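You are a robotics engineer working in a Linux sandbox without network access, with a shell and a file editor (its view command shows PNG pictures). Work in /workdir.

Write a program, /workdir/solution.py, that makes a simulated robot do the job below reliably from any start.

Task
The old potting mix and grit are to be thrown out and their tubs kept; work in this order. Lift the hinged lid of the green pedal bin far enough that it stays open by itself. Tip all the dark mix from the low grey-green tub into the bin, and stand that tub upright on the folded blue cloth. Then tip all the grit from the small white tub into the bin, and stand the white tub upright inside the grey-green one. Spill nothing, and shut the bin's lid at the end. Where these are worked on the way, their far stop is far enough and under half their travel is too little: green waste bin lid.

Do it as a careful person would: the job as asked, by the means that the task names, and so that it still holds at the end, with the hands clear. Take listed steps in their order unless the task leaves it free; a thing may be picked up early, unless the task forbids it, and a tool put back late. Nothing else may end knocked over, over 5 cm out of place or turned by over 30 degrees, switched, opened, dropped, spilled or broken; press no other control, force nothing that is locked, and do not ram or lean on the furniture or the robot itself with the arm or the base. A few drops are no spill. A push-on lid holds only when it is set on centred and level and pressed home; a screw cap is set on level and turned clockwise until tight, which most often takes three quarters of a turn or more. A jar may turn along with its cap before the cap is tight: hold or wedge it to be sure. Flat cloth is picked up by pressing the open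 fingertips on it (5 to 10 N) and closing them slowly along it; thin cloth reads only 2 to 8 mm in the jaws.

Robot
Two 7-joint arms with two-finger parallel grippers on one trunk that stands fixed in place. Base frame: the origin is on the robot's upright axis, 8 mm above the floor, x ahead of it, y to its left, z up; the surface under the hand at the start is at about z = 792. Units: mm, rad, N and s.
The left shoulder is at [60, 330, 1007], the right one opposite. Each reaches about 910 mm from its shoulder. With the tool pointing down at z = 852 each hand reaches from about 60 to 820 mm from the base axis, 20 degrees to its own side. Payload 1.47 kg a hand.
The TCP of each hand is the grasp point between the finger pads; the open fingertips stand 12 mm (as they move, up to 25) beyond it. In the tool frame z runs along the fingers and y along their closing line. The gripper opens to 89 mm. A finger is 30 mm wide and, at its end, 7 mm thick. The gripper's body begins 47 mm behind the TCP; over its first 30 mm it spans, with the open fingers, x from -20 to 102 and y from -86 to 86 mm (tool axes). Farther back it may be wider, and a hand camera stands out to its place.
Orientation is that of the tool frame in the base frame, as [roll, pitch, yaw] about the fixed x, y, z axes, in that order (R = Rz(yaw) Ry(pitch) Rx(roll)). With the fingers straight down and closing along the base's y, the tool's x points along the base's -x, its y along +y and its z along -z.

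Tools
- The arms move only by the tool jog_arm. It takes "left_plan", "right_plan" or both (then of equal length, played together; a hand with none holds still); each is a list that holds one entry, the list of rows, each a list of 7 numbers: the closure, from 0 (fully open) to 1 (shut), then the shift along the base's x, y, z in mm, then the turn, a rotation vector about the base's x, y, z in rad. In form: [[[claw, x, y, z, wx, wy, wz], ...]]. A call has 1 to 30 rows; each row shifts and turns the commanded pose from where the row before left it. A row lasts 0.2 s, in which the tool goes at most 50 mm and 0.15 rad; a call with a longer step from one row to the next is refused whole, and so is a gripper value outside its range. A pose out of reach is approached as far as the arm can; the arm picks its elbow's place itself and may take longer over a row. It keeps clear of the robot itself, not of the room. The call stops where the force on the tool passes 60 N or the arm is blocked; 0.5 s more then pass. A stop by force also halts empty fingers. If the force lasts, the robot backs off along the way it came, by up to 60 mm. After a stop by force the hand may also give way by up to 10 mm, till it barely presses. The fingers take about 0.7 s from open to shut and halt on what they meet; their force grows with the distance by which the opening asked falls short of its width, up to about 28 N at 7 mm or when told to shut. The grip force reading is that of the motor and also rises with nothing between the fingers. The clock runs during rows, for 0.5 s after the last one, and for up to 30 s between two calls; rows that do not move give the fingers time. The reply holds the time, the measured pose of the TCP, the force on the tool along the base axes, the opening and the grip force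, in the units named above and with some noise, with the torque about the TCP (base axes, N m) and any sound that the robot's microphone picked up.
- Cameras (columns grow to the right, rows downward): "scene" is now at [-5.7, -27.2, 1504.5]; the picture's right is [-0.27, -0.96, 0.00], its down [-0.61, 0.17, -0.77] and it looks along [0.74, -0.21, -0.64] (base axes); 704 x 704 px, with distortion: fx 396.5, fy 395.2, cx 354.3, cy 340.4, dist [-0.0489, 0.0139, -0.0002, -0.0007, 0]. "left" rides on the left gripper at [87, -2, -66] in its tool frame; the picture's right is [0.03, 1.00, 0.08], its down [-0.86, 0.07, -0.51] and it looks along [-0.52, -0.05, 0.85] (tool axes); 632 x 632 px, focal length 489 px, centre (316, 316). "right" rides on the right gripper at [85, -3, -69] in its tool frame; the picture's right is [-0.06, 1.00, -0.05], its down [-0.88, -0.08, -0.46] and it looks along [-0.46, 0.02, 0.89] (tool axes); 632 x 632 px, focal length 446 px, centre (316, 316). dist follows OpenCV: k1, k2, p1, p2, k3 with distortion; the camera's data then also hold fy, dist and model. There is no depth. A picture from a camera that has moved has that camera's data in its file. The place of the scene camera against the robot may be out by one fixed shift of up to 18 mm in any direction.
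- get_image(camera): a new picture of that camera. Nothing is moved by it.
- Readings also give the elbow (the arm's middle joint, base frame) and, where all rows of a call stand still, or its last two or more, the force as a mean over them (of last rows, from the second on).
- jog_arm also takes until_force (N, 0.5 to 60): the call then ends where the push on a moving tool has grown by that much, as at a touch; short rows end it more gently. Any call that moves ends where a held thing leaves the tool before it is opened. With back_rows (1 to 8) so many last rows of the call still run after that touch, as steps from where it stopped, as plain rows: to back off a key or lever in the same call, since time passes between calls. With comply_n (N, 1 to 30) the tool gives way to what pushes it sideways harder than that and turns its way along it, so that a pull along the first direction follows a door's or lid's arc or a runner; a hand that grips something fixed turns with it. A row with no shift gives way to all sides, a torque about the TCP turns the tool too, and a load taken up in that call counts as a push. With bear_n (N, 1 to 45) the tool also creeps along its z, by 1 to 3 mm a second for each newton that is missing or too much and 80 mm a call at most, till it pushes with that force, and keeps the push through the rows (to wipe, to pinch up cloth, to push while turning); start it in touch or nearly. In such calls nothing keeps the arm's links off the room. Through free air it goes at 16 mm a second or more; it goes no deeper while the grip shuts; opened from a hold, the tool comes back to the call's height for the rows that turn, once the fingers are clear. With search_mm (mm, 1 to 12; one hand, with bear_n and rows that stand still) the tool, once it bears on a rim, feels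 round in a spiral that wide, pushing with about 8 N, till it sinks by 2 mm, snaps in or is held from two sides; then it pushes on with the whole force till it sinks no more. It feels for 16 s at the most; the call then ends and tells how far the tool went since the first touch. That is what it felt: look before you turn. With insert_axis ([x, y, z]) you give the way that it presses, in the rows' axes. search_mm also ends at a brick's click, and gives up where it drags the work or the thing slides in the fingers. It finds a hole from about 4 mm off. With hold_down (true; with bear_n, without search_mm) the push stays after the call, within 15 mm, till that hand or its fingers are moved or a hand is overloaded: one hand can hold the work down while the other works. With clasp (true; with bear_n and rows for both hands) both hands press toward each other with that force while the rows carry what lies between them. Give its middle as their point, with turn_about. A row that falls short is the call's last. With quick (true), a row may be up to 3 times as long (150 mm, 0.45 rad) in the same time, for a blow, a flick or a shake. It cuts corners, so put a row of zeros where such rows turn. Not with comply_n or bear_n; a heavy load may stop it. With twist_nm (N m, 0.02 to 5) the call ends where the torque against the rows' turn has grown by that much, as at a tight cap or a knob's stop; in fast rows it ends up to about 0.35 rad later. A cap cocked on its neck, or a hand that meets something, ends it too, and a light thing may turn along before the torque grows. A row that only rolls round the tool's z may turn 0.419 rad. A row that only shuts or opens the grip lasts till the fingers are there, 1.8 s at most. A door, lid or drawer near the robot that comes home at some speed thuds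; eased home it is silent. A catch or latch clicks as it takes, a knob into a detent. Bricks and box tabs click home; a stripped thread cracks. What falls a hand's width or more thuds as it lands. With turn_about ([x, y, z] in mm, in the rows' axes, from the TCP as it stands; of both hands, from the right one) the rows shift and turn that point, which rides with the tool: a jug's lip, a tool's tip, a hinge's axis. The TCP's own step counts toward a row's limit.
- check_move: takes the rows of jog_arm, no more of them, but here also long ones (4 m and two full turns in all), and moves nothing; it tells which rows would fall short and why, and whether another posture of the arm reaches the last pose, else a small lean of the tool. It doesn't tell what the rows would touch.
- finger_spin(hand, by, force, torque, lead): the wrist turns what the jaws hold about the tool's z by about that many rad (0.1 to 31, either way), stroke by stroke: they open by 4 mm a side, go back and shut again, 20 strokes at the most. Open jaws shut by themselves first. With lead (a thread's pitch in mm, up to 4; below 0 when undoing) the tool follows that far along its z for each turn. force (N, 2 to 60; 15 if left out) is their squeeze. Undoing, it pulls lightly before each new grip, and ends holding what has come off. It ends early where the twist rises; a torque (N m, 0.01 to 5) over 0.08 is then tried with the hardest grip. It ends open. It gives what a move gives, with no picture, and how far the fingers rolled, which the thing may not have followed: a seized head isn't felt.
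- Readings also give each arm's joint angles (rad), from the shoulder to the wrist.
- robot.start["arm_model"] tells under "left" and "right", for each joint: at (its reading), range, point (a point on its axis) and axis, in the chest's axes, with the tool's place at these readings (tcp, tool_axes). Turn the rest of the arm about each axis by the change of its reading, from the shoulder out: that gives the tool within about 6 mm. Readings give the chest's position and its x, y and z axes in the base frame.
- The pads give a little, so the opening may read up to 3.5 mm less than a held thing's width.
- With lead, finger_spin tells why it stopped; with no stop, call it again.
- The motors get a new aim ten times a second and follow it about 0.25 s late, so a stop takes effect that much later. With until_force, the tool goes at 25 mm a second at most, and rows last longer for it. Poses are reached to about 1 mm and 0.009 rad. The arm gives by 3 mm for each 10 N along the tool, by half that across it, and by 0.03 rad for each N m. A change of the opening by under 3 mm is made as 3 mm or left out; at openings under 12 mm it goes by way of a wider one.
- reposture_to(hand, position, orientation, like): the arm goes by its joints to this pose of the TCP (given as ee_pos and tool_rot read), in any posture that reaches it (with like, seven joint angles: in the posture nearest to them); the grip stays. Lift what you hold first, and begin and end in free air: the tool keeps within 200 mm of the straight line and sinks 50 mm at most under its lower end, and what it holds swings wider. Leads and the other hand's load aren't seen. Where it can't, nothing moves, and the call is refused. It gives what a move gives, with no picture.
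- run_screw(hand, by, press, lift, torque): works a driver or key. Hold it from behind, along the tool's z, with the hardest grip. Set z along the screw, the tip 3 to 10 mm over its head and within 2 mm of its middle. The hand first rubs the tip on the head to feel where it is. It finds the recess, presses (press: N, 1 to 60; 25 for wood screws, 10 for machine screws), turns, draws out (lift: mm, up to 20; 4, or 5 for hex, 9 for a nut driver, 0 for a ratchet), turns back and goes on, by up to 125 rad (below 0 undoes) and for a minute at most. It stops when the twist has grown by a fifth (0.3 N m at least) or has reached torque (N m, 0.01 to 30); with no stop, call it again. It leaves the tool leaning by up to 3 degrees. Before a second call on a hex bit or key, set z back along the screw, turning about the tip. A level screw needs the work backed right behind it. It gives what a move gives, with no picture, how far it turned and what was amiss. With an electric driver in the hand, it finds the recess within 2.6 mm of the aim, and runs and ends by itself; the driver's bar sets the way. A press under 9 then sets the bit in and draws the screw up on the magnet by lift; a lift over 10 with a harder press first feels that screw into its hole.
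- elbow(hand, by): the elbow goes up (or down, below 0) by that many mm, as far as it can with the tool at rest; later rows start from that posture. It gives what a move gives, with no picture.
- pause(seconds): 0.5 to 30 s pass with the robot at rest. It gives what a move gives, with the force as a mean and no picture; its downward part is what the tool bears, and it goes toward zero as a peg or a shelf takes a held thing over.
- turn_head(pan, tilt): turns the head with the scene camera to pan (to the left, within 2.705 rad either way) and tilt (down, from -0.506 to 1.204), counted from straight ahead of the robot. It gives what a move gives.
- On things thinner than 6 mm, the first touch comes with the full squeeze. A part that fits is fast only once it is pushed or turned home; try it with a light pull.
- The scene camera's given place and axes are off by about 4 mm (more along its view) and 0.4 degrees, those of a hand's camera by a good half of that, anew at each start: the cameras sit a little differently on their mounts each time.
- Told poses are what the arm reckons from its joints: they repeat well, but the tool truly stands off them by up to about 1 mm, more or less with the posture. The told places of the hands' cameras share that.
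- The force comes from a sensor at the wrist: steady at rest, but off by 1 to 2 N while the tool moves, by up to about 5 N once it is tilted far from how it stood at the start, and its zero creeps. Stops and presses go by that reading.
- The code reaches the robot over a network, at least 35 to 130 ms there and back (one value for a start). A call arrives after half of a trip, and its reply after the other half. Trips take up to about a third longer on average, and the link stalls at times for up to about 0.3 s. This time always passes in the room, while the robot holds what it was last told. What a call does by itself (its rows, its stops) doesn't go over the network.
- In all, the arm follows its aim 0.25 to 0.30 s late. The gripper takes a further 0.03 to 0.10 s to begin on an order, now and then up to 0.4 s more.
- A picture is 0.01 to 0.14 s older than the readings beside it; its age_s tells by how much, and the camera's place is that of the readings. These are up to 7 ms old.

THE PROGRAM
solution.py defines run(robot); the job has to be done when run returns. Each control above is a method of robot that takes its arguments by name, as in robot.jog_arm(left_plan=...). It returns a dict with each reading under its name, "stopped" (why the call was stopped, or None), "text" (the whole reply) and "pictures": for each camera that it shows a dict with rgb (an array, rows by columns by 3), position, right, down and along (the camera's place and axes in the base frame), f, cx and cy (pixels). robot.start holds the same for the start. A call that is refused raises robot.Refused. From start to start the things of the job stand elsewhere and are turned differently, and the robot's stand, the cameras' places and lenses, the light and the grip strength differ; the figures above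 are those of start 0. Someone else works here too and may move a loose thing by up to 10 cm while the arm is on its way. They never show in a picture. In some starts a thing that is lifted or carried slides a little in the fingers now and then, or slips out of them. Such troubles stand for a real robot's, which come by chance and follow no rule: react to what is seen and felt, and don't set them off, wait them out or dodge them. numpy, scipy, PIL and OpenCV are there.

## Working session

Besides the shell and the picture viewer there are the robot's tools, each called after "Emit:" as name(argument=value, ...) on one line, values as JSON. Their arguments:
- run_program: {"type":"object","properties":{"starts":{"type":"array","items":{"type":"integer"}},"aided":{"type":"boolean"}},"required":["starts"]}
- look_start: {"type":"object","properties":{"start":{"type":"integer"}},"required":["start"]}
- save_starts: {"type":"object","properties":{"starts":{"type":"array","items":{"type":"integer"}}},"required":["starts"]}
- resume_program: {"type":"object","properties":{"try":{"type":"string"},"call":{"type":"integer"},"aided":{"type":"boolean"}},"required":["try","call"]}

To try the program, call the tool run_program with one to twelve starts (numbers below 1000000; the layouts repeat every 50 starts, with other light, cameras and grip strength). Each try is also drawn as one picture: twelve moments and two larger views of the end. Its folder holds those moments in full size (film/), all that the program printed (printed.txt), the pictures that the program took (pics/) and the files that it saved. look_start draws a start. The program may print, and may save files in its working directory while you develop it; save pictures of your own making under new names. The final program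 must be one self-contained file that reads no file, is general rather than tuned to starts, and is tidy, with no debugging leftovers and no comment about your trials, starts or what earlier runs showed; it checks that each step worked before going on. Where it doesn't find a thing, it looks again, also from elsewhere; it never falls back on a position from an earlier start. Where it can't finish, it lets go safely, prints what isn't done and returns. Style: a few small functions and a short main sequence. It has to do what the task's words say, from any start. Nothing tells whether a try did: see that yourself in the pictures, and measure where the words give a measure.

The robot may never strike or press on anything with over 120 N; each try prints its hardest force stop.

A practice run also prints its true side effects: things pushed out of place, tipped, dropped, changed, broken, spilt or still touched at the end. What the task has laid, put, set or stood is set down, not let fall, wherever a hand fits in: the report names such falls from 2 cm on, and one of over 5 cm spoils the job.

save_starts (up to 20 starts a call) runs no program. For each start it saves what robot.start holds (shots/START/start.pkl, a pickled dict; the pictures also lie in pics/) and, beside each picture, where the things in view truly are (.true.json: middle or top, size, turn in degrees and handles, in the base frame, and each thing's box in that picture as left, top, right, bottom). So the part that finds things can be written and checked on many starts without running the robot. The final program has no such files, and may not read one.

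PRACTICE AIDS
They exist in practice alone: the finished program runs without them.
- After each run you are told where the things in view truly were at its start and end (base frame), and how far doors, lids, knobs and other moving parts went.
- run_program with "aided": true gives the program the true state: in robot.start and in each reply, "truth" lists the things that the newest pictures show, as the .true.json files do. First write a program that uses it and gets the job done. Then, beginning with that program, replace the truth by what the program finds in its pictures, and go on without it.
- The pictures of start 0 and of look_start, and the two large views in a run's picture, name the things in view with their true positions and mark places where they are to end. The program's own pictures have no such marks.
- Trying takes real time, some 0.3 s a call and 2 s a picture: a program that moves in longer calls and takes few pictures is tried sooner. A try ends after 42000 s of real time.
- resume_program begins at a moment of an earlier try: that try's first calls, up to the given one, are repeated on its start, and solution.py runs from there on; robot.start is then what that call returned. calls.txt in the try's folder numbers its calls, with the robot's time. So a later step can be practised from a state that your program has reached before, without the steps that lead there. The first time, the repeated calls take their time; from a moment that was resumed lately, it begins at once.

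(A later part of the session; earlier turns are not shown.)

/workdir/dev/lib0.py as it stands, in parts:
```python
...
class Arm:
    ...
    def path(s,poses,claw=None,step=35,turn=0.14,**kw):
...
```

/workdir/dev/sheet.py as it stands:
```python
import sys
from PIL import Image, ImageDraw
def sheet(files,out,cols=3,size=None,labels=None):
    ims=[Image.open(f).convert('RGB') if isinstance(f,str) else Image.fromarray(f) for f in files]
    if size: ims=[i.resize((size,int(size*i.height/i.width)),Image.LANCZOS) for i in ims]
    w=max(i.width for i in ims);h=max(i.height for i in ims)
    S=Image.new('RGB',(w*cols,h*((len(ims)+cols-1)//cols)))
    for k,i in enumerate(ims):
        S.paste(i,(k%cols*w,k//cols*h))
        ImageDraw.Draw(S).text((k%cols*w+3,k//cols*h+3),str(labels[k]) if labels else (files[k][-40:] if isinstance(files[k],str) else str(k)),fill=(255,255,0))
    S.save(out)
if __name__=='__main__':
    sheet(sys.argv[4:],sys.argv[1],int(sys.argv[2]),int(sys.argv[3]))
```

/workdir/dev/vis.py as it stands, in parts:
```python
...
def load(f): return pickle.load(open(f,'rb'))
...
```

```bash
cd /workdir; cat solution.py | sed -n 1,420p
```

```text
"""Tips two tubs out into a pedal bin, nests them on the cloth and shuts the bin.

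The bin, the cloth and the tubs are found by fitting their outlines to the pictures, each just before it is needed.
A tub is carried by a pinch on its wall. The lid is pushed up by its tab and let down between parted fingers.
Lengths are in mm, angles in rad, forces in N, and places in the robot's base frame.
"""
from collections import namedtuple
from contextlib import suppress
from dataclasses import dataclass
from functools import partial

import cv2
import numpy as np
from scipy.ndimage import median_filter
from scipy.spatial.transform import Rotation

DEG = np.pi / 180
UP = np.array([0.0, 0.0, 1.0])
FLAT = np.array([1.0, 1.0, 0.0])

NOMINAL_BENCH = 792.0
BIN_RADIUS, BIN_HEIGHT = 125.0, 345.0
LID_SHUT, LID_STAYS_OPEN = 5 * DEG, 80 * DEG
CLOTH_HEIGHT, TUB_FLOOR = 19.0, 4.0
MOST_ROUNDS, MOST_POURS = 8, 3

FULL_OPENING, FORK_OPENING, THINNEST_GRIP = 89.0, 58.0, 1.5
GRIP_DEPTH = 34.0
ARM_REACH = 640.0
FAST, SLOW, GENTLE, CREEP = 36.0, 21.0, 14.0, 2.5  # mm a row

# Points and directions in the tool frame.
WRIST = np.array([-76.0, 0.0, -247.0])
CAMERA, CAMERA_AXIS = np.array([86.0, 0.0, -67.0]), np.array([-0.48, 0.0, 0.88])
HAND_OUTLINE = np.array([[x, sign * y, z] for sign in (1, -1) for x, y, z in
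                         [(0, 45, 12), (104, 18, -55), (104, 18, -90), (20, 72, -47), (-20, 72, -47), (40, 60, -110)]])
WRIST_OUTLINE = np.array([[x, sign * y, z] for sign in (1, -1) for x, y, z in
                          [(-70, 30, -110), (50, 50, -250), (-125, 50, -250)]])

Pose = namedtuple("Pose", "p R")
Load = namedtuple("Load", "tub grip origin")


class Trouble(Exception):
    """A step did not work as planned."""


# ---------------------------------------------------------------- geometry

def unit(v):
    return v / np.linalg.norm(v)


def span(v):
    return np.hypot(v[..., 0], v[..., 1])


def heading(angle):
    return np.stack([np.cos(angle), np.sin(angle), np.zeros_like(angle)], -1)


def azimuth(v):
    return np.arctan2(v[..., 1], v[..., 0])


def grid(*axes):
    return np.stack(np.meshgrid(*axes), -1).reshape(-1, len(axes))


def turn(vector):
    return Rotation.from_rotvec(vector).as_matrix()


def turn_between(start, end):
    return Rotation.from_matrix(end @ start.T).as_rotvec()


def shifted(pose, by):
    return Pose(pose.p + by, pose.R)


def tool_axes(toward, lean):
    """Fingers that lean from straight down toward a bearing and close level, with the camera on top."""
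    z = heading(toward) * np.sin(lean) - UP * np.cos(lean)
    x = heading(toward) * np.cos(lean) + UP * np.sin(lean)
    return np.column_stack([x, np.cross(z, x), z])


def lid_frame(mouth, yaw, angle):
    """The lid's middle and its directions: toward the tab, to the robot's right, and out of its top."""
    back, angle = heading(yaw), np.asarray(angle)[..., None]
    along, normal = UP * np.sin(angle) - back * np.cos(angle), UP * np.cos(angle) + back * np.sin(angle)
    return mouth + BIN_RADIUS * (back + along) + 4 * UP, along, np.cross(normal, along), normal


# ---------------------------------------------------------------- seeing

RING = heading(np.arange(0, 360, 5) * DEG)


class Picture:
    """A camera picture that is read at points of the room."""

    def __init__(self, robot, name):
        self.name, self.camera = name, robot.get_image(camera=name)["pictures"][name]
        self.position = np.array(self.camera["position"], float)
        self.axes = np.array([self.camera[axis] for axis in ("right", "down", "along")])
        rgb = cv2.GaussianBlur(self.camera["rgb"].astype(np.float32), (0, 0), 1.0)
        r, g, b = cv2.split(rgb)
        self.tone = np.log(rgb + 12)
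        self.green = np.clip(4 * (g - np.maximum(r, b)) / (g + 80), 0, 1)
        self.blue = np.minimum(b - r, 2 * (b - g)) / (b + 20)

    def read(self, layer, points):
        """The values of a layer where the points appear; NaN for points out of view."""
        cam = self.camera
        local = (points.reshape(-1, 3) - self.position) @ self.axes.T
        x, y = np.clip(local[:, :2] / np.maximum(local[:, 2:], 1), -1.6, 1.6).T
        k1, k2, p1, p2, k3 = cam.get("dist", np.zeros(5))
        r2 = x * x + y * y
        gain = 1 + r2 * (k1 + r2 * (k2 + r2 * k3)) + 2 * (p1 * y + p2 * x)
        columns = cam["cx"] + cam["f"] * (x * gain + p2 * r2)
        rows = cam["cy"] + cam.get("fy", cam["f"]) * (y * gain + p1 * r2)
        maps = np.float32([columns, rows]).reshape(2, len(points), -1)
        values = cv2.remap(layer, *maps, cv2.INTER_LINEAR, borderValue=(np.nan,) * 3)
        return values.reshape(points.shape[:-1] + layer.shape[2:])

    def rise(self, layer, points, across):
        """How much a layer rises across the points; 0 out of view."""
        return np.nan_to_num(self.read(layer, points + across) - self.read(layer, points - across))

    def ground(self, height, pitch):
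        """A square mesh of points at a height that about fills the picture."""
        distance = (height - self.position[2]) / self.axes[2, 2]
        half = min(0.7 * distance, 440)
        steps = np.arange(-half, half, pitch)
        return self.position + distance * self.axes[2] + grid(steps, steps, 0).reshape(len(steps), -1, 3)


def best_fit(score, guess, spread):
    """The parameters near a guess that score highest, found by narrowing a cloud of samples."""
    rng = np.random.default_rng(0)
    cloud = guess + rng.normal(size=(600, len(guess))) * spread
    for _ in range(9):
        elite = cloud[np.argsort(-score(cloud))[:20]]
        scatter = rng.normal(size=(120, 20)) @ (elite - elite.mean(0)) / np.sqrt(20)
        cloud = np.vstack([elite[:5], elite[:5].mean(0) + scatter])
    return elite[0]


def green_edges(picture, edges, reach):
    return np.hstack([picture.rise(picture.green, points, reach * inward) for points, inward in edges]).mean(1)


def body_match(picture, states, reach):
    """How plainly green ends on the outline of the bin's body, for states (x, y, z, yaw, lid angle)."""
    mouth = states[:, None, :3]
    view = picture.position - mouth
    graze = np.arccos(np.minimum(121 / span(view), 1))
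    front = heading(azimuth(view) + graze * np.linspace(-0.9, 0.9, 20))
    sides = heading(azimuth(view) + graze * np.tile([1, -1], 12))
    return green_edges(picture, [(mouth + 121 * front - 9.5 * UP, -UP),
                                 (mouth + 121 * front[:, ::2] - 316 * UP, 2 * UP),
                                 (mouth + 121 * sides - np.linspace(30, 290, 24)[:, None] * UP, -sides)], reach)


def lid_match(picture, states, reach):
    """The same for the outline of the lid and of its dark tab."""
    middle, along, right, normal = lid_frame(states[:, None, :3], states[:, 3:4], states[:, 4:5])
    around = np.linspace(25, 335, 40)[:, None] * DEG
    outward = np.cos(around) * along + np.sin(around) * right
    flank, share = np.tile([1, -1], 4)[:, None] * right, np.linspace(-1, 1, 8)[:, None]
    return green_edges(picture, [(middle + 124 * outward - 1.5 * normal, -outward),
                                 (middle + (130 + 10 * share) * along + 36.5 * flank + 5 * normal, flank),
                                 (middle + 143 * along + 30 * share * right + 2 * normal, along),
                                 (middle + 122 * along + 30 * share * right + 5 * normal, -along)], reach)


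@dataclass
class Bin:
    """The middle of the bin's mouth, the bearing from there to the hinge, and how far the lid is open."""
    mouth: np.ndarray = None
    yaw: float = None
    lid_angle: float = None

    @property
    def foot(self):
        return self.mouth - BIN_HEIGHT * UP

    def lid(self, angle):
        return lid_frame(self.mouth, self.yaw, angle)

    def find(self, pictures):
        """Fit first the body and then the lid to the pictures; tell whether they show the bin."""
        def score(reach, *matches):
            return lambda states: np.mean([match(p, states, reach) for p in pictures for match in matches], 0)
        states = grid(np.arange(300, 950, 15), np.arange(-500, 500, 15), NOMINAL_BENCH + BIN_HEIGHT)
        mouth = best_fit(score(6, body_match), states[score(14, body_match)(states).argmax()], 18)
        mouth = best_fit(score(3, body_match), mouth, 4)
        if score(5, body_match)(mouth[None])[0] < 0.3:
            return False
        states = grid(*mouth[:2], mouth[2] + np.r_[-21:22:7], np.r_[-75:76:3] * DEG, np.r_[0, 10:95:3] * DEG)
        state = states[score(5, body_match, lid_match)(states).argmax()]
        state = best_fit(score(3, body_match, lid_match), state, [4, 4, 4, 2 * DEG, DEG])
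        self.mouth, self.yaw, self.lid_angle = state[:3], state[3], state[4]
        return True

    def shift(self, picture):
        """How the bin has moved on the bench since it was measured."""
        mouth = self.mouth
        for reach, spread in ((12, 50), (4, 6)):
            mouth = best_fit(partial(body_match, picture, reach=reach), mouth, spread * FLAT)
        if body_match(picture, mouth[None], 5)[0] < 0.25:
            raise Trouble("the bin is not in sight")
        return mouth - self.mouth

    def still_there(self, picture):
        return span(self.shift(picture)) < 20

    def follow(self, picture):
        """Take up a shift of the bin; tell whether its mouth is uncovered."""
        self.mouth = self.mouth + self.shift(picture)
        return picture.read(picture.green, self.mouth + 70 * RING).mean() < 0.3


@dataclass
class Cloth:
    name: str
    top: np.ndarray = None
    view_distance = 480.0

    @property
    def seat(self):
        return self.top

    def sighting(self, picture, work):
        """Confidence and place of the cloth: the circle round a blue patch, of which a tub may hide the middle."""
        mesh = picture.ground(work.bin.foot[2] + CLOTH_HEIGHT / 2, 2.0)
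        blue = cv2.morphologyEx(np.uint8(picture.read(picture.blue, mesh) > 0.28), cv2.MORPH_OPEN, np.ones((3, 3)))
        if not blue.any():
            return -1.0, None
        points = mesh[blue > 0]
        densest = points[cv2.GaussianBlur(np.float32(blue), (0, 0), 25)[blue > 0].argmax()]
        middle, radius = cv2.minEnclosingCircle(np.float32(points[span(points - densest) < 230, :2]))
        return 1 - abs(radius - 106) / 16, np.array([*middle, work.bin.foot[2] + CLOTH_HEIGHT])


def contrast(change):
    """How striking a change of tone is; hue counts for more than lightness."""
    return np.hypot(change.mean(-1), 4 * change.std(-1))


def rim_arcs(picture, tops, radius, reach):
    """How plainly an edge follows each of twelve arcs of level circles, from 0 to 1."""
    inner, outer = (picture.read(picture.tone, tops[:, None] + each * RING).reshape(len(tops), 12, -1, 3)
                    for each in (radius - reach, radius + reach))
    across = contrast((inner - outer).mean(2))
    along = sum(contrast(np.diff(side, axis=2)).mean(2) for side in (inner, outer))
    return np.nan_to_num(across / (across + along + 0.1))


@dataclass
class Tub:
    """A tub with the limits of its wall_looks, the thing it is to stand on, and the middle of its rim (top)."""
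    name: str
    radius: float
    height: float
    wall_bounds: list
    base: object
    top: np.ndarray = None
    pours: int = 0
    empty: bool = False
    view_distance = 270.0

    @property
    def seat(self):
        return self.top - (self.height - TUB_FLOOR) * UP

    def rims_near(self, picture, top):
        """Places round a point, and the arcs' scores there for rims of about this tub's size."""
        tops = top + grid(np.arange(-8, 9), np.arange(-8, 9), 0)
        return tops, np.array([rim_arcs(picture, tops, self.radius * scale, 2) for scale in np.linspace(0.94, 1.04, 7)])

    def wall_looks(self, picture, tops):
        """The far wall's lightness over the tub's inside and over the picture, and its green over red and blue."""
        far = heading(azimuth(tops - picture.position)[:, None] + np.linspace(-80, 80, 21) * DEG)
        wall = np.median(np.nan_to_num(picture.read(picture.tone, tops[:, None] + (self.radius - 3.5) * far)), 1)
        disc = self.radius * np.vstack([0.3 * RING[::4], 0.55 * RING[::2], 0.8 * RING[::2]])
        inside = np.nan_to_num(picture.read(picture.tone, tops[:, None] + disc).mean(2), nan=picture.tone.max())
        light, (red, green, blue) = wall.mean(1), wall.T
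        return np.column_stack([light - np.percentile(inside, 15, axis=1), light - np.median(picture.tone),
                                green - red, green - blue])

    def sighting(self, picture, work):
        """Confidence and place of the best circle of this tub's size and colour."""
        tops = picture.ground(work.bin.foot[2] + self.height, 5.0).reshape(-1, 3)
        if work.cloth.top is not None:
            tops[span(tops - work.cloth.top) < 80, 2] += CLOTH_HEIGHT
        scores = rim_arcs(picture, tops, self.radius, 4).mean(1)
        likely = np.argsort(-scores)[:300]
        looks = self.wall_looks(picture, tops[likely])
        off_colour = np.abs(looks - np.clip(looks, *np.transpose(self.wall_bounds))).sum(1)
        best = np.argmax(scores[likely] - off_colour)
        tops, arcs = self.rims_near(picture, tops[likely[best]])
        scores = arcs.mean(2).max(0)
        return scores.max() - off_colour[best] - 0.54, tops[scores.argmax()]

    def still_there(self, picture):
        """Whether a picture from close by shows a quarter of the rim where it was."""
        return np.sort(self.rims_near(picture, self.top)[1])[..., -3:].mean(2).max() > 0.6

    def shows_grains(self, picture):
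        """Whether a spot on the tub's floor stands out from the rest of its circle round the middle."""
        floor = self.seat + np.arange(4, 0.8 * self.radius, 1.5)[:, None, None] * heading(np.arange(0, 360, 2) * DEG)
        tone = picture.read(picture.tone, floor)
        return np.nanmax(contrast(tone - median_filter(tone, (1, 25, 1), mode="wrap"))) > 0.27


# ---------------------------------------------------------------- the arms

class Hand:
    """One arm with its gripper, its camera and the tub that it holds."""

    def __init__(self, robot, name):
        self.robot, self.name, self.reading = robot, name, robot.start
        self.shoulder = np.add(robot.start["chest position"], robot.start["arm_model"][name]["point"][0])
        self.side = np.sign(self.shoulder[1])
        self.closure = 0.0
        self.load = None

    @property
    def pose(self):
        return Pose(np.array(self.reading[self.name + "_ee_pos"]),
                    Rotation.from_euler("xyz", self.reading[self.name + "_tool_rot"]).as_matrix())

    @property
    def twist(self):
        return np.abs(self.reading[self.name + "_joint angles"])[2::2].max()

    def is_at(self, pose):
        return np.linalg.norm(self.pose.p - pose.p) < 20

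    def bearing(self, point):
        return azimuth(point - self.shoulder)

    def stretch(self, pose):
        return np.linalg.norm(pose.p + pose.R @ WRIST - self.shoulder)

    def look(self):
        return Picture(self.robot, self.name)

    def plans(self, poses, step, swing=0.145):
        """Arguments for the calls that lead through the poses, by at most that shift and turn a row."""
        rows, last = [], self.pose
        for pose in poses:
            change = np.r_[pose.p - last.p, turn_between(last.R, pose.R)]
            count = int(max(np.linalg.norm(change[:3]) / step, np.linalg.norm(change[3:]) / swing)) + 1
            rows += [[self.closure, *(change / count).tolist()]] * count
            last = pose
        return [{self.name + "_plan": [rows[i:i + 30]]} for i in range(0, len(rows), 30)]

    def reaches(self, poses):
        """Whether the arm can follow the poses from where it is."""
        some = poses[::-1 - len(poses) // 30][::-1]
        return "fall short" not in self.robot.check_move(**self.plans(some, np.inf, np.inf)[0])["text"]

    def jog(self, **arguments):
        self.reading = self.robot.jog_arm(**arguments)
        if self.load and self.reading[self.name + "_width"] < THINNEST_GRIP:
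            self.load = None
            raise Trouble("the tub is not in the fingers")
        return self.reading["stopped"]

    def move(self, poses, step, exactly=True):
        if exactly and not self.reaches(poses):
            raise Trouble(f"a pose is out of the {self.name} arm's reach")
        if any(self.jog(**plan) for plan in self.plans(poses, step)):
            raise Trouble(self.reading["stopped"])

    def shift(self, by, step=GENTLE):
        self.move([shifted(self.pose, by)], step)

    def feel(self, by, force):
        """Creep along; tell whether a touch of that force came on the way."""
        return any(self.jog(until_force=force, **plan) for plan in self.plans([shifted(self.pose, by)], CREEP))

    def set_opening(self, width):
        self.closure = 1 - width / FULL_OPENING
        self.jog(**{self.name + "_plan": [[[self.closure, 0, 0, 0, 0, 0, 0]]]})

    def route(self, goal, bin_):
        """Poses on a line to the goal that bends round the hand's own shoulder and round the bin."""
        start = self.pose
        first, last = (turn(-self.bearing(end.p) * UP) @ end.R for end in (start, goal))
        count = int(max(np.linalg.norm(goal.p - start.p) / 33, np.linalg.norm(turn_between(start.R, goal.R)) / 0.12))
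        poses = []
        for share in np.linspace(0, 1, count + 3)[1:-1]:
            p = start.p + share * (goal.p - start.p)
            for axis, berth in ((self.shoulder, 280), (bin_.mouth, 290)):
                least = min(berth, span(start.p - axis) + 200 * share, span(goal.p - axis) + 200 * (1 - share))
                p = p + max(0, least - span(p - axis)) * unit((p - axis) * FLAT)
            poses.append(Pose(p, turn(self.bearing(p) * UP) @ turn(share * turn_between(first, last)) @ first))
        return poses + [goal]

    def unwind(self, pose, wrist_bend):
        """Go to a pose by the joints, if there is a way, ending with the elbow up and the arm untwisted."""
        like = [float(-self.side * self.bearing(pose.p)), -0.8, 0.0, 2.3, 0.0, wrist_bend, 0.0]
        with suppress(self.robot.Refused):
            self.reading = self.robot.reposture_to(hand=self.name, position=pose.p.tolist(), like=like,
                                                   orientation=Rotation.from_matrix(pose.R).as_euler("xyz").tolist())


def rest(hand, bin_):
    """Draw the open hand back, clear of the work, with its camera on the bin."""
    toward = hand.bearing(bin_.mouth)
    pose = Pose(hand.shoulder * FLAT + 230 * heading(toward) + (bin_.mouth[2] + 180) * UP, tool_axes(toward, 77 * DEG))
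    if not hand.is_at(pose):
        hand.move(hand.route(pose, bin_), FAST, exactly=False)
        hand.set_opening(FULL_OPENING)
    if hand.twist > 1.2:  # a wrist that has rolled over needs room to roll back
```

```bash
cd /workdir; cat solution.py | sed -n 420,800p
```

```text
    if hand.twist > 1.2:  # a wrist that has rolled over needs room to roll back
        hand.unwind(Pose(pose.p + 250 * UP, tool_axes(toward, 93 * DEG)), 0.7)
    if hand.twist > 0.25 or not hand.is_at(pose):
        hand.unwind(pose, 0.7)


def roomy_pose(hand, bin_, point, offset):
    """The tool's pose at an offset from a point, swung round it so that the arm has room."""
    def cost(pose):
        outline = pose.p + np.vstack([HAND_OUTLINE, WRIST_OUTLINE]) @ pose.R.T
        gap = span(outline - bin_.mouth).min() - BIN_RADIUS
        return 5 * max(0, 35 - gap) + 2 * max(0, 220 - hand.stretch(pose))
    straight = hand.bearing(point) + np.arctan2(offset.p[1], span(point - hand.shoulder))
    swings = {skew: turn((straight + skew * DEG) * UP) for skew in range(-90, 91, 5)}
    poses = {skew: Pose(point + swing @ offset.p, swing @ offset.R) for skew, swing in swings.items()}
    return poses[min(poses, key=lambda skew: abs(skew) + cost(poses[skew]))]


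def stance(hand, bin_, point):
    """How far the fingers lean at a point, and which side of it (1 for left) lies away from the bin."""
    lean = np.interp(span(point - hand.shoulder), [400, 650, 780, 860], [22, 32, 38, 52]) * DEG
    return lean, 1 if hand.bearing(point) > hand.bearing(bin_.mouth) else -1


# ---------------------------------------------------------------- finding the things

class Work:
    """The robot's hands and what it knows of the things."""

    def __init__(self, robot):
        self.robot = robot
        self.hands = Hand(robot, "left"), Hand(robot, "right")
        self.bin = Bin()
        self.cloth = Cloth("blue cloth")
        self.mix = Tub("grey-green tub", 67.0, 62.0, [(0.2, 2), (-1, 0.2), (-0.1, 0.25), (-0.05, 0.3)], self.cloth)
        self.grit = Tub("white tub", 41.5, 75.0, [(0.5, 3), (0, 1.5), (-0.2, 0.15), (-0.1, 0.25)], self.mix)

    def other(self, hand):
        return self.hands[hand is self.hands[0]]

    def hand_for(self, thing):
        """The hand on the thing's side of the bin; for an empty tub, the one at its base if that gets to it."""
        own = self.hands[int(thing.top[1] < self.bin.mouth[1])]
        if thing is self.cloth or not thing.empty:
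            return own
        hand = self.hand_for(thing.base)
        before, beyond, _ = (self.bin.mouth - thing.top) * [1, hand.side, 0]
        return hand if beyond < min(before + 60, 230) else own

    def relay_spot(self, hand):
        """A place on the bench, on this hand's side, that the other hand reaches too."""
        return self.bin.foot + [-160, hand.side * 180, 0]


def see_bin(work):
    """Measure the bin with both hands' cameras; where they do not show it, look round with the head first."""
    if work.bin.mouth is None:
        for hand in work.hands:
            hand.unwind(Pose(hand.shoulder + [280, 0, 250], tool_axes(0.0, 20 * DEG)), 1.5)
    for pan in (0.0, 0.5, -0.5, 0.0):
        if work.bin.mouth is not None:
            for hand in work.hands:
                rest(hand, work.bin)
            if work.bin.find([hand.look() for hand in work.hands]):
                return
        work.robot.turn_head(pan=pan, tilt=0.7)
        work.bin.find([Picture(work.robot, "scene")])
    raise Trouble("the bin is not in sight")


def view(work, hand, point, distance):
    """A picture of a point from above."""
    rest(work.other(hand), work.bin)
    lean, side = stance(hand, work.bin, point)
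    R = tool_axes(0.0, lean)
    offset = Pose([0, 40 * side, 0] - R @ (CAMERA + distance * CAMERA_AXIS), R)
    hand.closure = 0.0
    hand.move(hand.route(roomy_pose(hand, work.bin, point, offset), work.bin), FAST)
    return hand.look()


def notice(work, thing, pictures):
    """Note where the pictures show a thing, or that its place is unknown."""
    confidence, top = max((thing.sighting(picture, work) for picture in pictures), key=lambda found: found[0])
    thing.top = top if confidence > 0 else None
    return confidence > 0


def locate(work, thing):
    """Measure a thing from close above and return that picture; search both sides of the bin if it is not there."""
    lookouts = [(-120, 330), (70, 380), (-210, 260), (-100, 500)]
    while True:
        if thing.top is not None:
            picture = view(work, work.hand_for(thing), thing.top, thing.view_distance)
            if notice(work, thing, [picture]):
                return picture
        if not lookouts:
            raise Trouble(f"the {thing.name} is not in sight")
        ahead, aside = lookouts.pop(0)
        pictures = [view(work, hand, work.bin.foot + [ahead, hand.side * aside, 0], 570) for hand in work.hands]
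        for missing in (work.cloth, work.mix, work.grit):
            if missing.top is None:
                notice(work, missing, pictures)


# ---------------------------------------------------------------- the lid

def push_pose(hand, bin_, angle, radius=135.0):
    """Shut fingertips against the lid's underside, that far from its middle toward the tab."""
    middle, along, _, _ = bin_.lid(angle)
    tip = middle + radius * along
    toward = np.clip(hand.bearing(tip), bin_.yaw - 50 * DEG, bin_.yaw + 50 * DEG)
    R = tool_axes(toward, np.interp(angle / DEG, [0, 94], [72, 94]) * DEG)
    return Pose(tip - R @ [15, 0, 23], R)


def fork_pose(hand, bin_, angle, out=0.0):
    """Parted fingers round the lid's edge, from the side; the one under the lid slides out to the tab as it sinks."""
    middle, along, right, normal = bin_.lid(angle)
    degrees = angle / DEG
    skew, lean = (np.interp(degrees, [15, 94], ends) * DEG for ends in ([72, 50], [72, 82]))
    z = tool_axes(bin_.yaw - hand.side * skew, lean)[:, 2]
    across = unit(normal - (normal @ z) * z)
    y = -hand.side * across
    around = np.interp(degrees, [6, 14, 30, 70], [-3, 8, 45, 85]) * DEG
    radius = np.interp(degrees, [6, 14, 30, 70], [146, 105, 85, 72]) + out
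    tip = middle + radius * (np.cos(around) * along - hand.side * np.sin(around) * right) - 2 * normal
    return Pose(tip + FORK_OPENING / 2 * across - 20 * z, np.column_stack([np.cross(y, z), y, z]))


def raising_path(hand, bin_):
    """From above the tab to under it and up; an arm too short for the whole arc ends with a push lower down."""
    arc = [push_pose(hand, bin_, angle) for angle in np.linspace(bin_.lid_angle, 92.5 * DEG, 30)]
    inward = unit(arc[0].R[:, 2] * FLAT)
    path = [shifted(arc[0], height * UP - gap * inward) for gap, height in ((70, 90), (50, -20), (0, -20))]
    path += [pose for pose in arc if hand.stretch(pose) < ARM_REACH]
    if hand.stretch(arc[-1]) >= ARM_REACH:
        path.append(shifted(path[-1], -40 * heading(bin_.yaw)))
        path += [push_pose(hand, bin_, degrees * DEG, 75) for degrees in (76, 92)]
    return path + 3 * path[-1:] + [shifted(path[-1], -80 * path[-1].R[:, 2])]


def lowering_path(hand, bin_):
    """From in front of the open lid to beside it, round its edge and down."""
    angle = min(bin_.lid_angle, 88 * DEG)
    beside = fork_pose(hand, bin_, angle, out=70)
    arc = [fork_pose(hand, bin_, each) for each in np.linspace(angle, 0, 40)]
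    return [shifted(beside, -100 * heading(bin_.yaw)), beside] + arc


def approach_lid(work, path_of, opening, strain):
    """Bring a hand that can follow its path, the less strained one if both can, to where the path begins."""
    def rank(hand):
        path = path_of(hand, work.bin)
        return not hand.reaches(hand.route(path[0], work.bin) + path), strain(hand)
    hand = min(work.hands, key=rank)
    hand.set_opening(opening)
    hand.move(hand.route(path_of(hand, work.bin)[0], work.bin), FAST)
    return hand


def swing_lid(work, hand, path, step):
    """Come close, creep into place at the lid and, if the bin has stayed put, follow the rest of the path."""
    watch = work.other(hand).look
    hand.move(path[:2], SLOW)
    if not work.bin.still_there(watch()) or hand.feel(path[2].p - path[1].p, 5) or not work.bin.still_there(watch()):
        hand.move(path[1::-1], SLOW, exactly=False)
        raise Trouble("the bin is no longer where it was seen")
    hand.move(path[2:], step)


def raise_lid(work):
    def strain(hand):
        shut, upright = push_pose(hand, work.bin, 0.0), push_pose(hand, work.bin, 94 * DEG)
        skew = abs(hand.bearing(shut.p) - work.bin.yaw) / DEG
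        return skew + 3 * max(0, hand.stretch(upright) - 610) + max(0, 230 - hand.stretch(shut))
    hand = approach_lid(work, raising_path, 0, strain)
    if not work.bin.find([each.look() for each in work.hands]):
        raise Trouble("the bin is not in sight")
    swing_lid(work, hand, raising_path(hand, work.bin), SLOW)


def lower_lid(work):
    def strain(hand):
        return hand.stretch(fork_pose(hand, work.bin, 90 * DEG))
    hand = approach_lid(work, lowering_path, FORK_OPENING, strain)
    swing_lid(work, hand, lowering_path(hand, work.bin), GENTLE)
    hand.feel(-70 * UP, 4)
    above = shifted(hand.pose, 22 * UP)
    hand.move([above, shifted(above, -60 * heading(work.bin.yaw))], SLOW, exactly=False)


# ---------------------------------------------------------------- the tubs

def pinch(hand, bin_, tub):
    """The tool's offset from the rim's middle for a grip on the wall, on the side away from the bin."""
    lean, side = stance(hand, bin_, tub.top)
    if not tub.empty:  # a flatter hand reaches over a bin that is farther off
        lean = max(lean, np.interp(span(bin_.mouth - hand.shoulder), [640, 860], [22, 52]) * DEG)
    R = tool_axes(0.0, lean)
    lowest, foremost = R @ [-15, 0, 24], R @ [15, 0, 24]
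    front, rear = foremost[0], lowest[0] - GRIP_DEPTH * np.tan(lean)
    bulge = (front - rear) ** 2 / (8 * tub.radius)
    return Pose(np.array([-(front + rear) / 2, side * (tub.radius - 1 - bulge / 2), -lowest[2] - GRIP_DEPTH]), R)


def pick(hand, bin_, tub):
    """Pinch the wall; the fingers go the last stretch nearly shut, so that few grains get between them."""
    grip = pinch(hand, bin_, tub)
    pose = roomy_pose(hand, bin_, tub.top, grip)
    hand.set_opening(30)
    hand.move([shifted(pose, 85 * UP), shifted(pose, 48 * UP)], SLOW)
    if not tub.still_there(hand.look()) or hand.feel(-31 * UP, 6) or not tub.still_there(hand.look()):
        raise Trouble(f"the {tub.name} is no longer where it was seen")
    hand.set_opening(6 + 420 / tub.radius)  # a wall that curves more needs a wider gap
    hand.feel(-17 * UP, 8)
    hand.load = Load(tub, grip, origin=tub.top - tub.height * UP)
    hand.set_opening(0)
    hand.shift(60 * UP)


def pour_pose(hand, bin_, share):
    """The held tub over the bin's mouth, rolled away from the fingers by a share of the whole tip."""
    tub, grip, _ = hand.load
    toward, held = hand.bearing(bin_.mouth), np.arccos(-grip.R[2, 2])
    least = np.clip(np.interp(span(bin_.mouth - hand.shoulder), [700, 850], [46, 66]) * DEG, held, held + 14 * DEG)
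    most = min(held + 25 * DEG, least + 14 * DEG)
    lean = np.interp(share, [0, 0.25, 0.5, 1], [least, most, most, least])
    R = turn(heading(toward) * np.sign(grip.p[1]) * 133 * DEG * share) @ tool_axes(toward, lean)
    tub_axes = R @ grip.R.T
    axis, offset = tub_axes[:, 2], tub_axes @ grip.p
    below = max(tub.radius * span(axis) + tub.height * max(axis[2], 0), -(offset + HAND_OUTLINE @ R.T)[:, 2].min())
    short, clearance = np.interp(share, [0, 0.3], [25, 8]), np.interp(share, [0, 0.3], [65, 28])
    return Pose(bin_.mouth - 15 * axis * FLAT - short * heading(toward) + (below + clearance) * UP + offset, R)


def pour(work, hand):
    """Carry the tub over the bin and tip it, with a look at the bin before each; come back the same way."""
    bin_ = work.bin
    near = pour_pose(hand, bin_, 0).p - 240 * heading(hand.bearing(bin_.mouth))
    near = Pose(near, turn(hand.bearing(near) * UP) @ hand.load.grip.R)
    hand.move(hand.route(near, bin_), FAST)
    arc = [near]
    try:
        for shares in ([0], [0, *np.linspace(0, 1, 51), *7 * [1]]):
            if not bin_.follow(work.other(hand).look()):
                raise Trouble("the bin does not stand open")
            arc = [pour_pose(hand, bin_, share) for share in shares]
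            hand.move(arc, SLOW)
        hand.load.tub.pours += 1
    finally:
        reached = np.argmin([np.linalg.norm(turn_between(hand.pose.R, pose.R)) for pose in arc])
        hand.move(arc[reached:0:-2] + [near], SLOW, exactly=False)


def stand(hand, bin_, spot):
    """Lower the held tub until it bears on the spot, and only then let go."""
    tub, grip, _ = hand.load
    pose = roomy_pose(hand, bin_, spot + tub.height * UP, grip)
    pose = shifted(pose, 5 * unit((spot - pose.p) * FLAT))  # a held tub's foot sags toward the fingers
    hand.move(hand.route(shifted(pose, 110 * UP), bin_), FAST)
    if not hand.feel(-145 * UP, 6) or hand.pose.p[2] > pose.p[2] + 35:
        hand.move([shifted(pose, 130 * UP)], SLOW)
        raise Trouble(f"the {tub.name} found no footing at the right height")
    hand.load, tub.top = None, spot + tub.height * UP
    hand.set_opening(22)
    hand.shift(60 * UP, CREEP)


def needs_pouring(work, tub):
    """Look into a tipped tub: a grain that was held between finger and wall has dropped back into it."""
    grains = tub.shows_grains(locate(work, tub))
    if grains and tub.pours >= MOST_POURS:
        print(f"The {tub.name} still shows a speck after {tub.pours} pours.")
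    return grains and tub.pours < MOST_POURS


# ---------------------------------------------------------------- the job
# A step looks first. It returns True if its part is done, else it acts, and its next call checks the outcome.

def open_bin(work):
    see_bin(work)
    if work.bin.lid_angle > LID_STAYS_OPEN:
        return True
    raise_lid(work)
    return False


def put_away(work, tub, slack=24.0):
    """Tip a tub out and stand it on the middle of its base; one that is across the bin from it is passed on."""
    if work.bin.lid_angle <= LID_STAYS_OPEN and not open_bin(work):
        return False
    if tub.base is work.cloth:
        locate(work, work.cloth)
    elif not put_away(work, tub.base, slack=50.0):
        return False
    picture = locate(work, tub)
    if tub.empty and span(tub.top - tub.base.top) < slack:
        return True
    hand = work.hand_for(tub)
    if hand.name == picture.name:
        pick(hand, work.bin, tub)
        if not tub.empty:
            pour(work, hand)
        stand(hand, work.bin, tub.base.seat if hand is work.hand_for(tub.base) else work.relay_spot(hand))
        tub.empty = tub.empty or not needs_pouring(work, tub)
    return False


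def shut_bin(work):
    see_bin(work)
    if work.bin.lid_angle < LID_SHUT:
        return True
    lower_lid(work)
    return False


def back_off(work):
    """Set down what is held, draw both hands clear and look at the bin anew."""
    for hand in work.hands:
        for spot in (hand.load.origin, work.relay_spot(hand)) if hand.load else ():
            with suppress(Trouble):
                if hand.load:
                    stand(hand, work.bin, spot)
        if hand.load:
            raise Trouble(f"there is no place to set the {hand.load.tub.name} down")
        with suppress(Trouble):
            if hand.pose.p[2] < work.bin.foot[2] + 150:
                hand.set_opening(30)
                hand.shift(80 * UP)
            elif span(hand.pose.p - work.bin.mouth) < BIN_RADIUS + 60:
                hand.shift(-100 * hand.pose.R[:, 2])
    see_bin(work)


def achieve(work, step):
    """Repeat a step until it sees that it is done."""
    for _ in range(MOST_ROUNDS):
        try:
            if step(work):
                return True
        except (Trouble, work.robot.Refused) as trouble:
            print("Trouble:", trouble)
            back_off(work)
    back_off(work)
    return False


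def run(robot):
    work = Work(robot)
    steps = {"open the bin": open_bin,
             "tip out the grey-green tub and stand it on the cloth": partial(put_away, tub=work.mix),
             "tip out the white tub and stand it in the grey-green one": partial(put_away, tub=work.grit),
             "shut the bin": shut_bin}
    to_do = list(steps)
    try:
        while to_do and achieve(work, steps[to_do[0]]):
            to_do.pop(0)
    except (Trouble, robot.Refused) as trouble:
        print("Giving up:", trouble)
    print("Not done: " + "; ".join(to_do) if to_do else "Done.")
```

```bash
cd /workdir; cat runs/024_start44/pics/289_right.json | head -c 900; echo; cat > /tmp/last.py <<'E'
import sys, glob, json, os
sys.path.insert(0,'/workdir/dev')
from sheet import sheet
for run in ('023','024'):
    files=[];labels=[]
    for d in sorted(glob.glob(f'/workdir/runs/{run}_start*')):
        last=None
        for f in sorted(glob.glob(d+'/pics/*.png')):
            j=f[:-4]+'.json'
            if not os.path.exists(j) or 'scene' in f: continue
            c=json.load(open(j))
            al=c.get('along') or c.get('camera',{}).get('along')
            if al[2]<-0.8: last=f
        files.append(last);labels.append(os.path.basename(d)+' '+os.path.basename(last))
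    sheet(files,f'/tmp/last_{run}.png',4,470,labels)
E
python3 /tmp/last.py; for d in runs/023_* runs/024_*; do echo "$d: $(cat $d/printed.txt | tr '\n' '|')"; done
```

```text
{"position": [518.6, -343.9, 1170.0], "right": [-0.03, -0.9975, -0.0644], "down": [-0.9948, 0.0235, 0.0997], "along": [-0.0979, 0.0669, -0.9929], "f": 486.4, "cx": 316.0, "cy": 316.0, "age_s": 0.114}
runs/023_start150: Done.|
runs/023_start202: Done.|
runs/023_start253: Done.|
runs/023_start305: Done.|
runs/023_start357: Done.|
runs/023_start409: Done.|
runs/023_start462: Done.|
runs/023_start515: Trouble: the white tub is no longer where it was seen|Done.|
runs/023_start570: Done.|
runs/023_start626: Done.|
runs/023_start683: Done.|
runs/023_start736: Done.|
runs/024_start38: Done.|
runs/024_start39: Done.|
runs/024_start40: Done.|
runs/024_start41: Done.|
runs/024_start42: Done.|
runs/024_start43: Done.|
runs/024_start44: Done.|
runs/024_start45: Done.|
runs/024_start46: Done.|
runs/024_start47: Done.|
runs/024_start48: Done.|
runs/024_start49: Done.|
```

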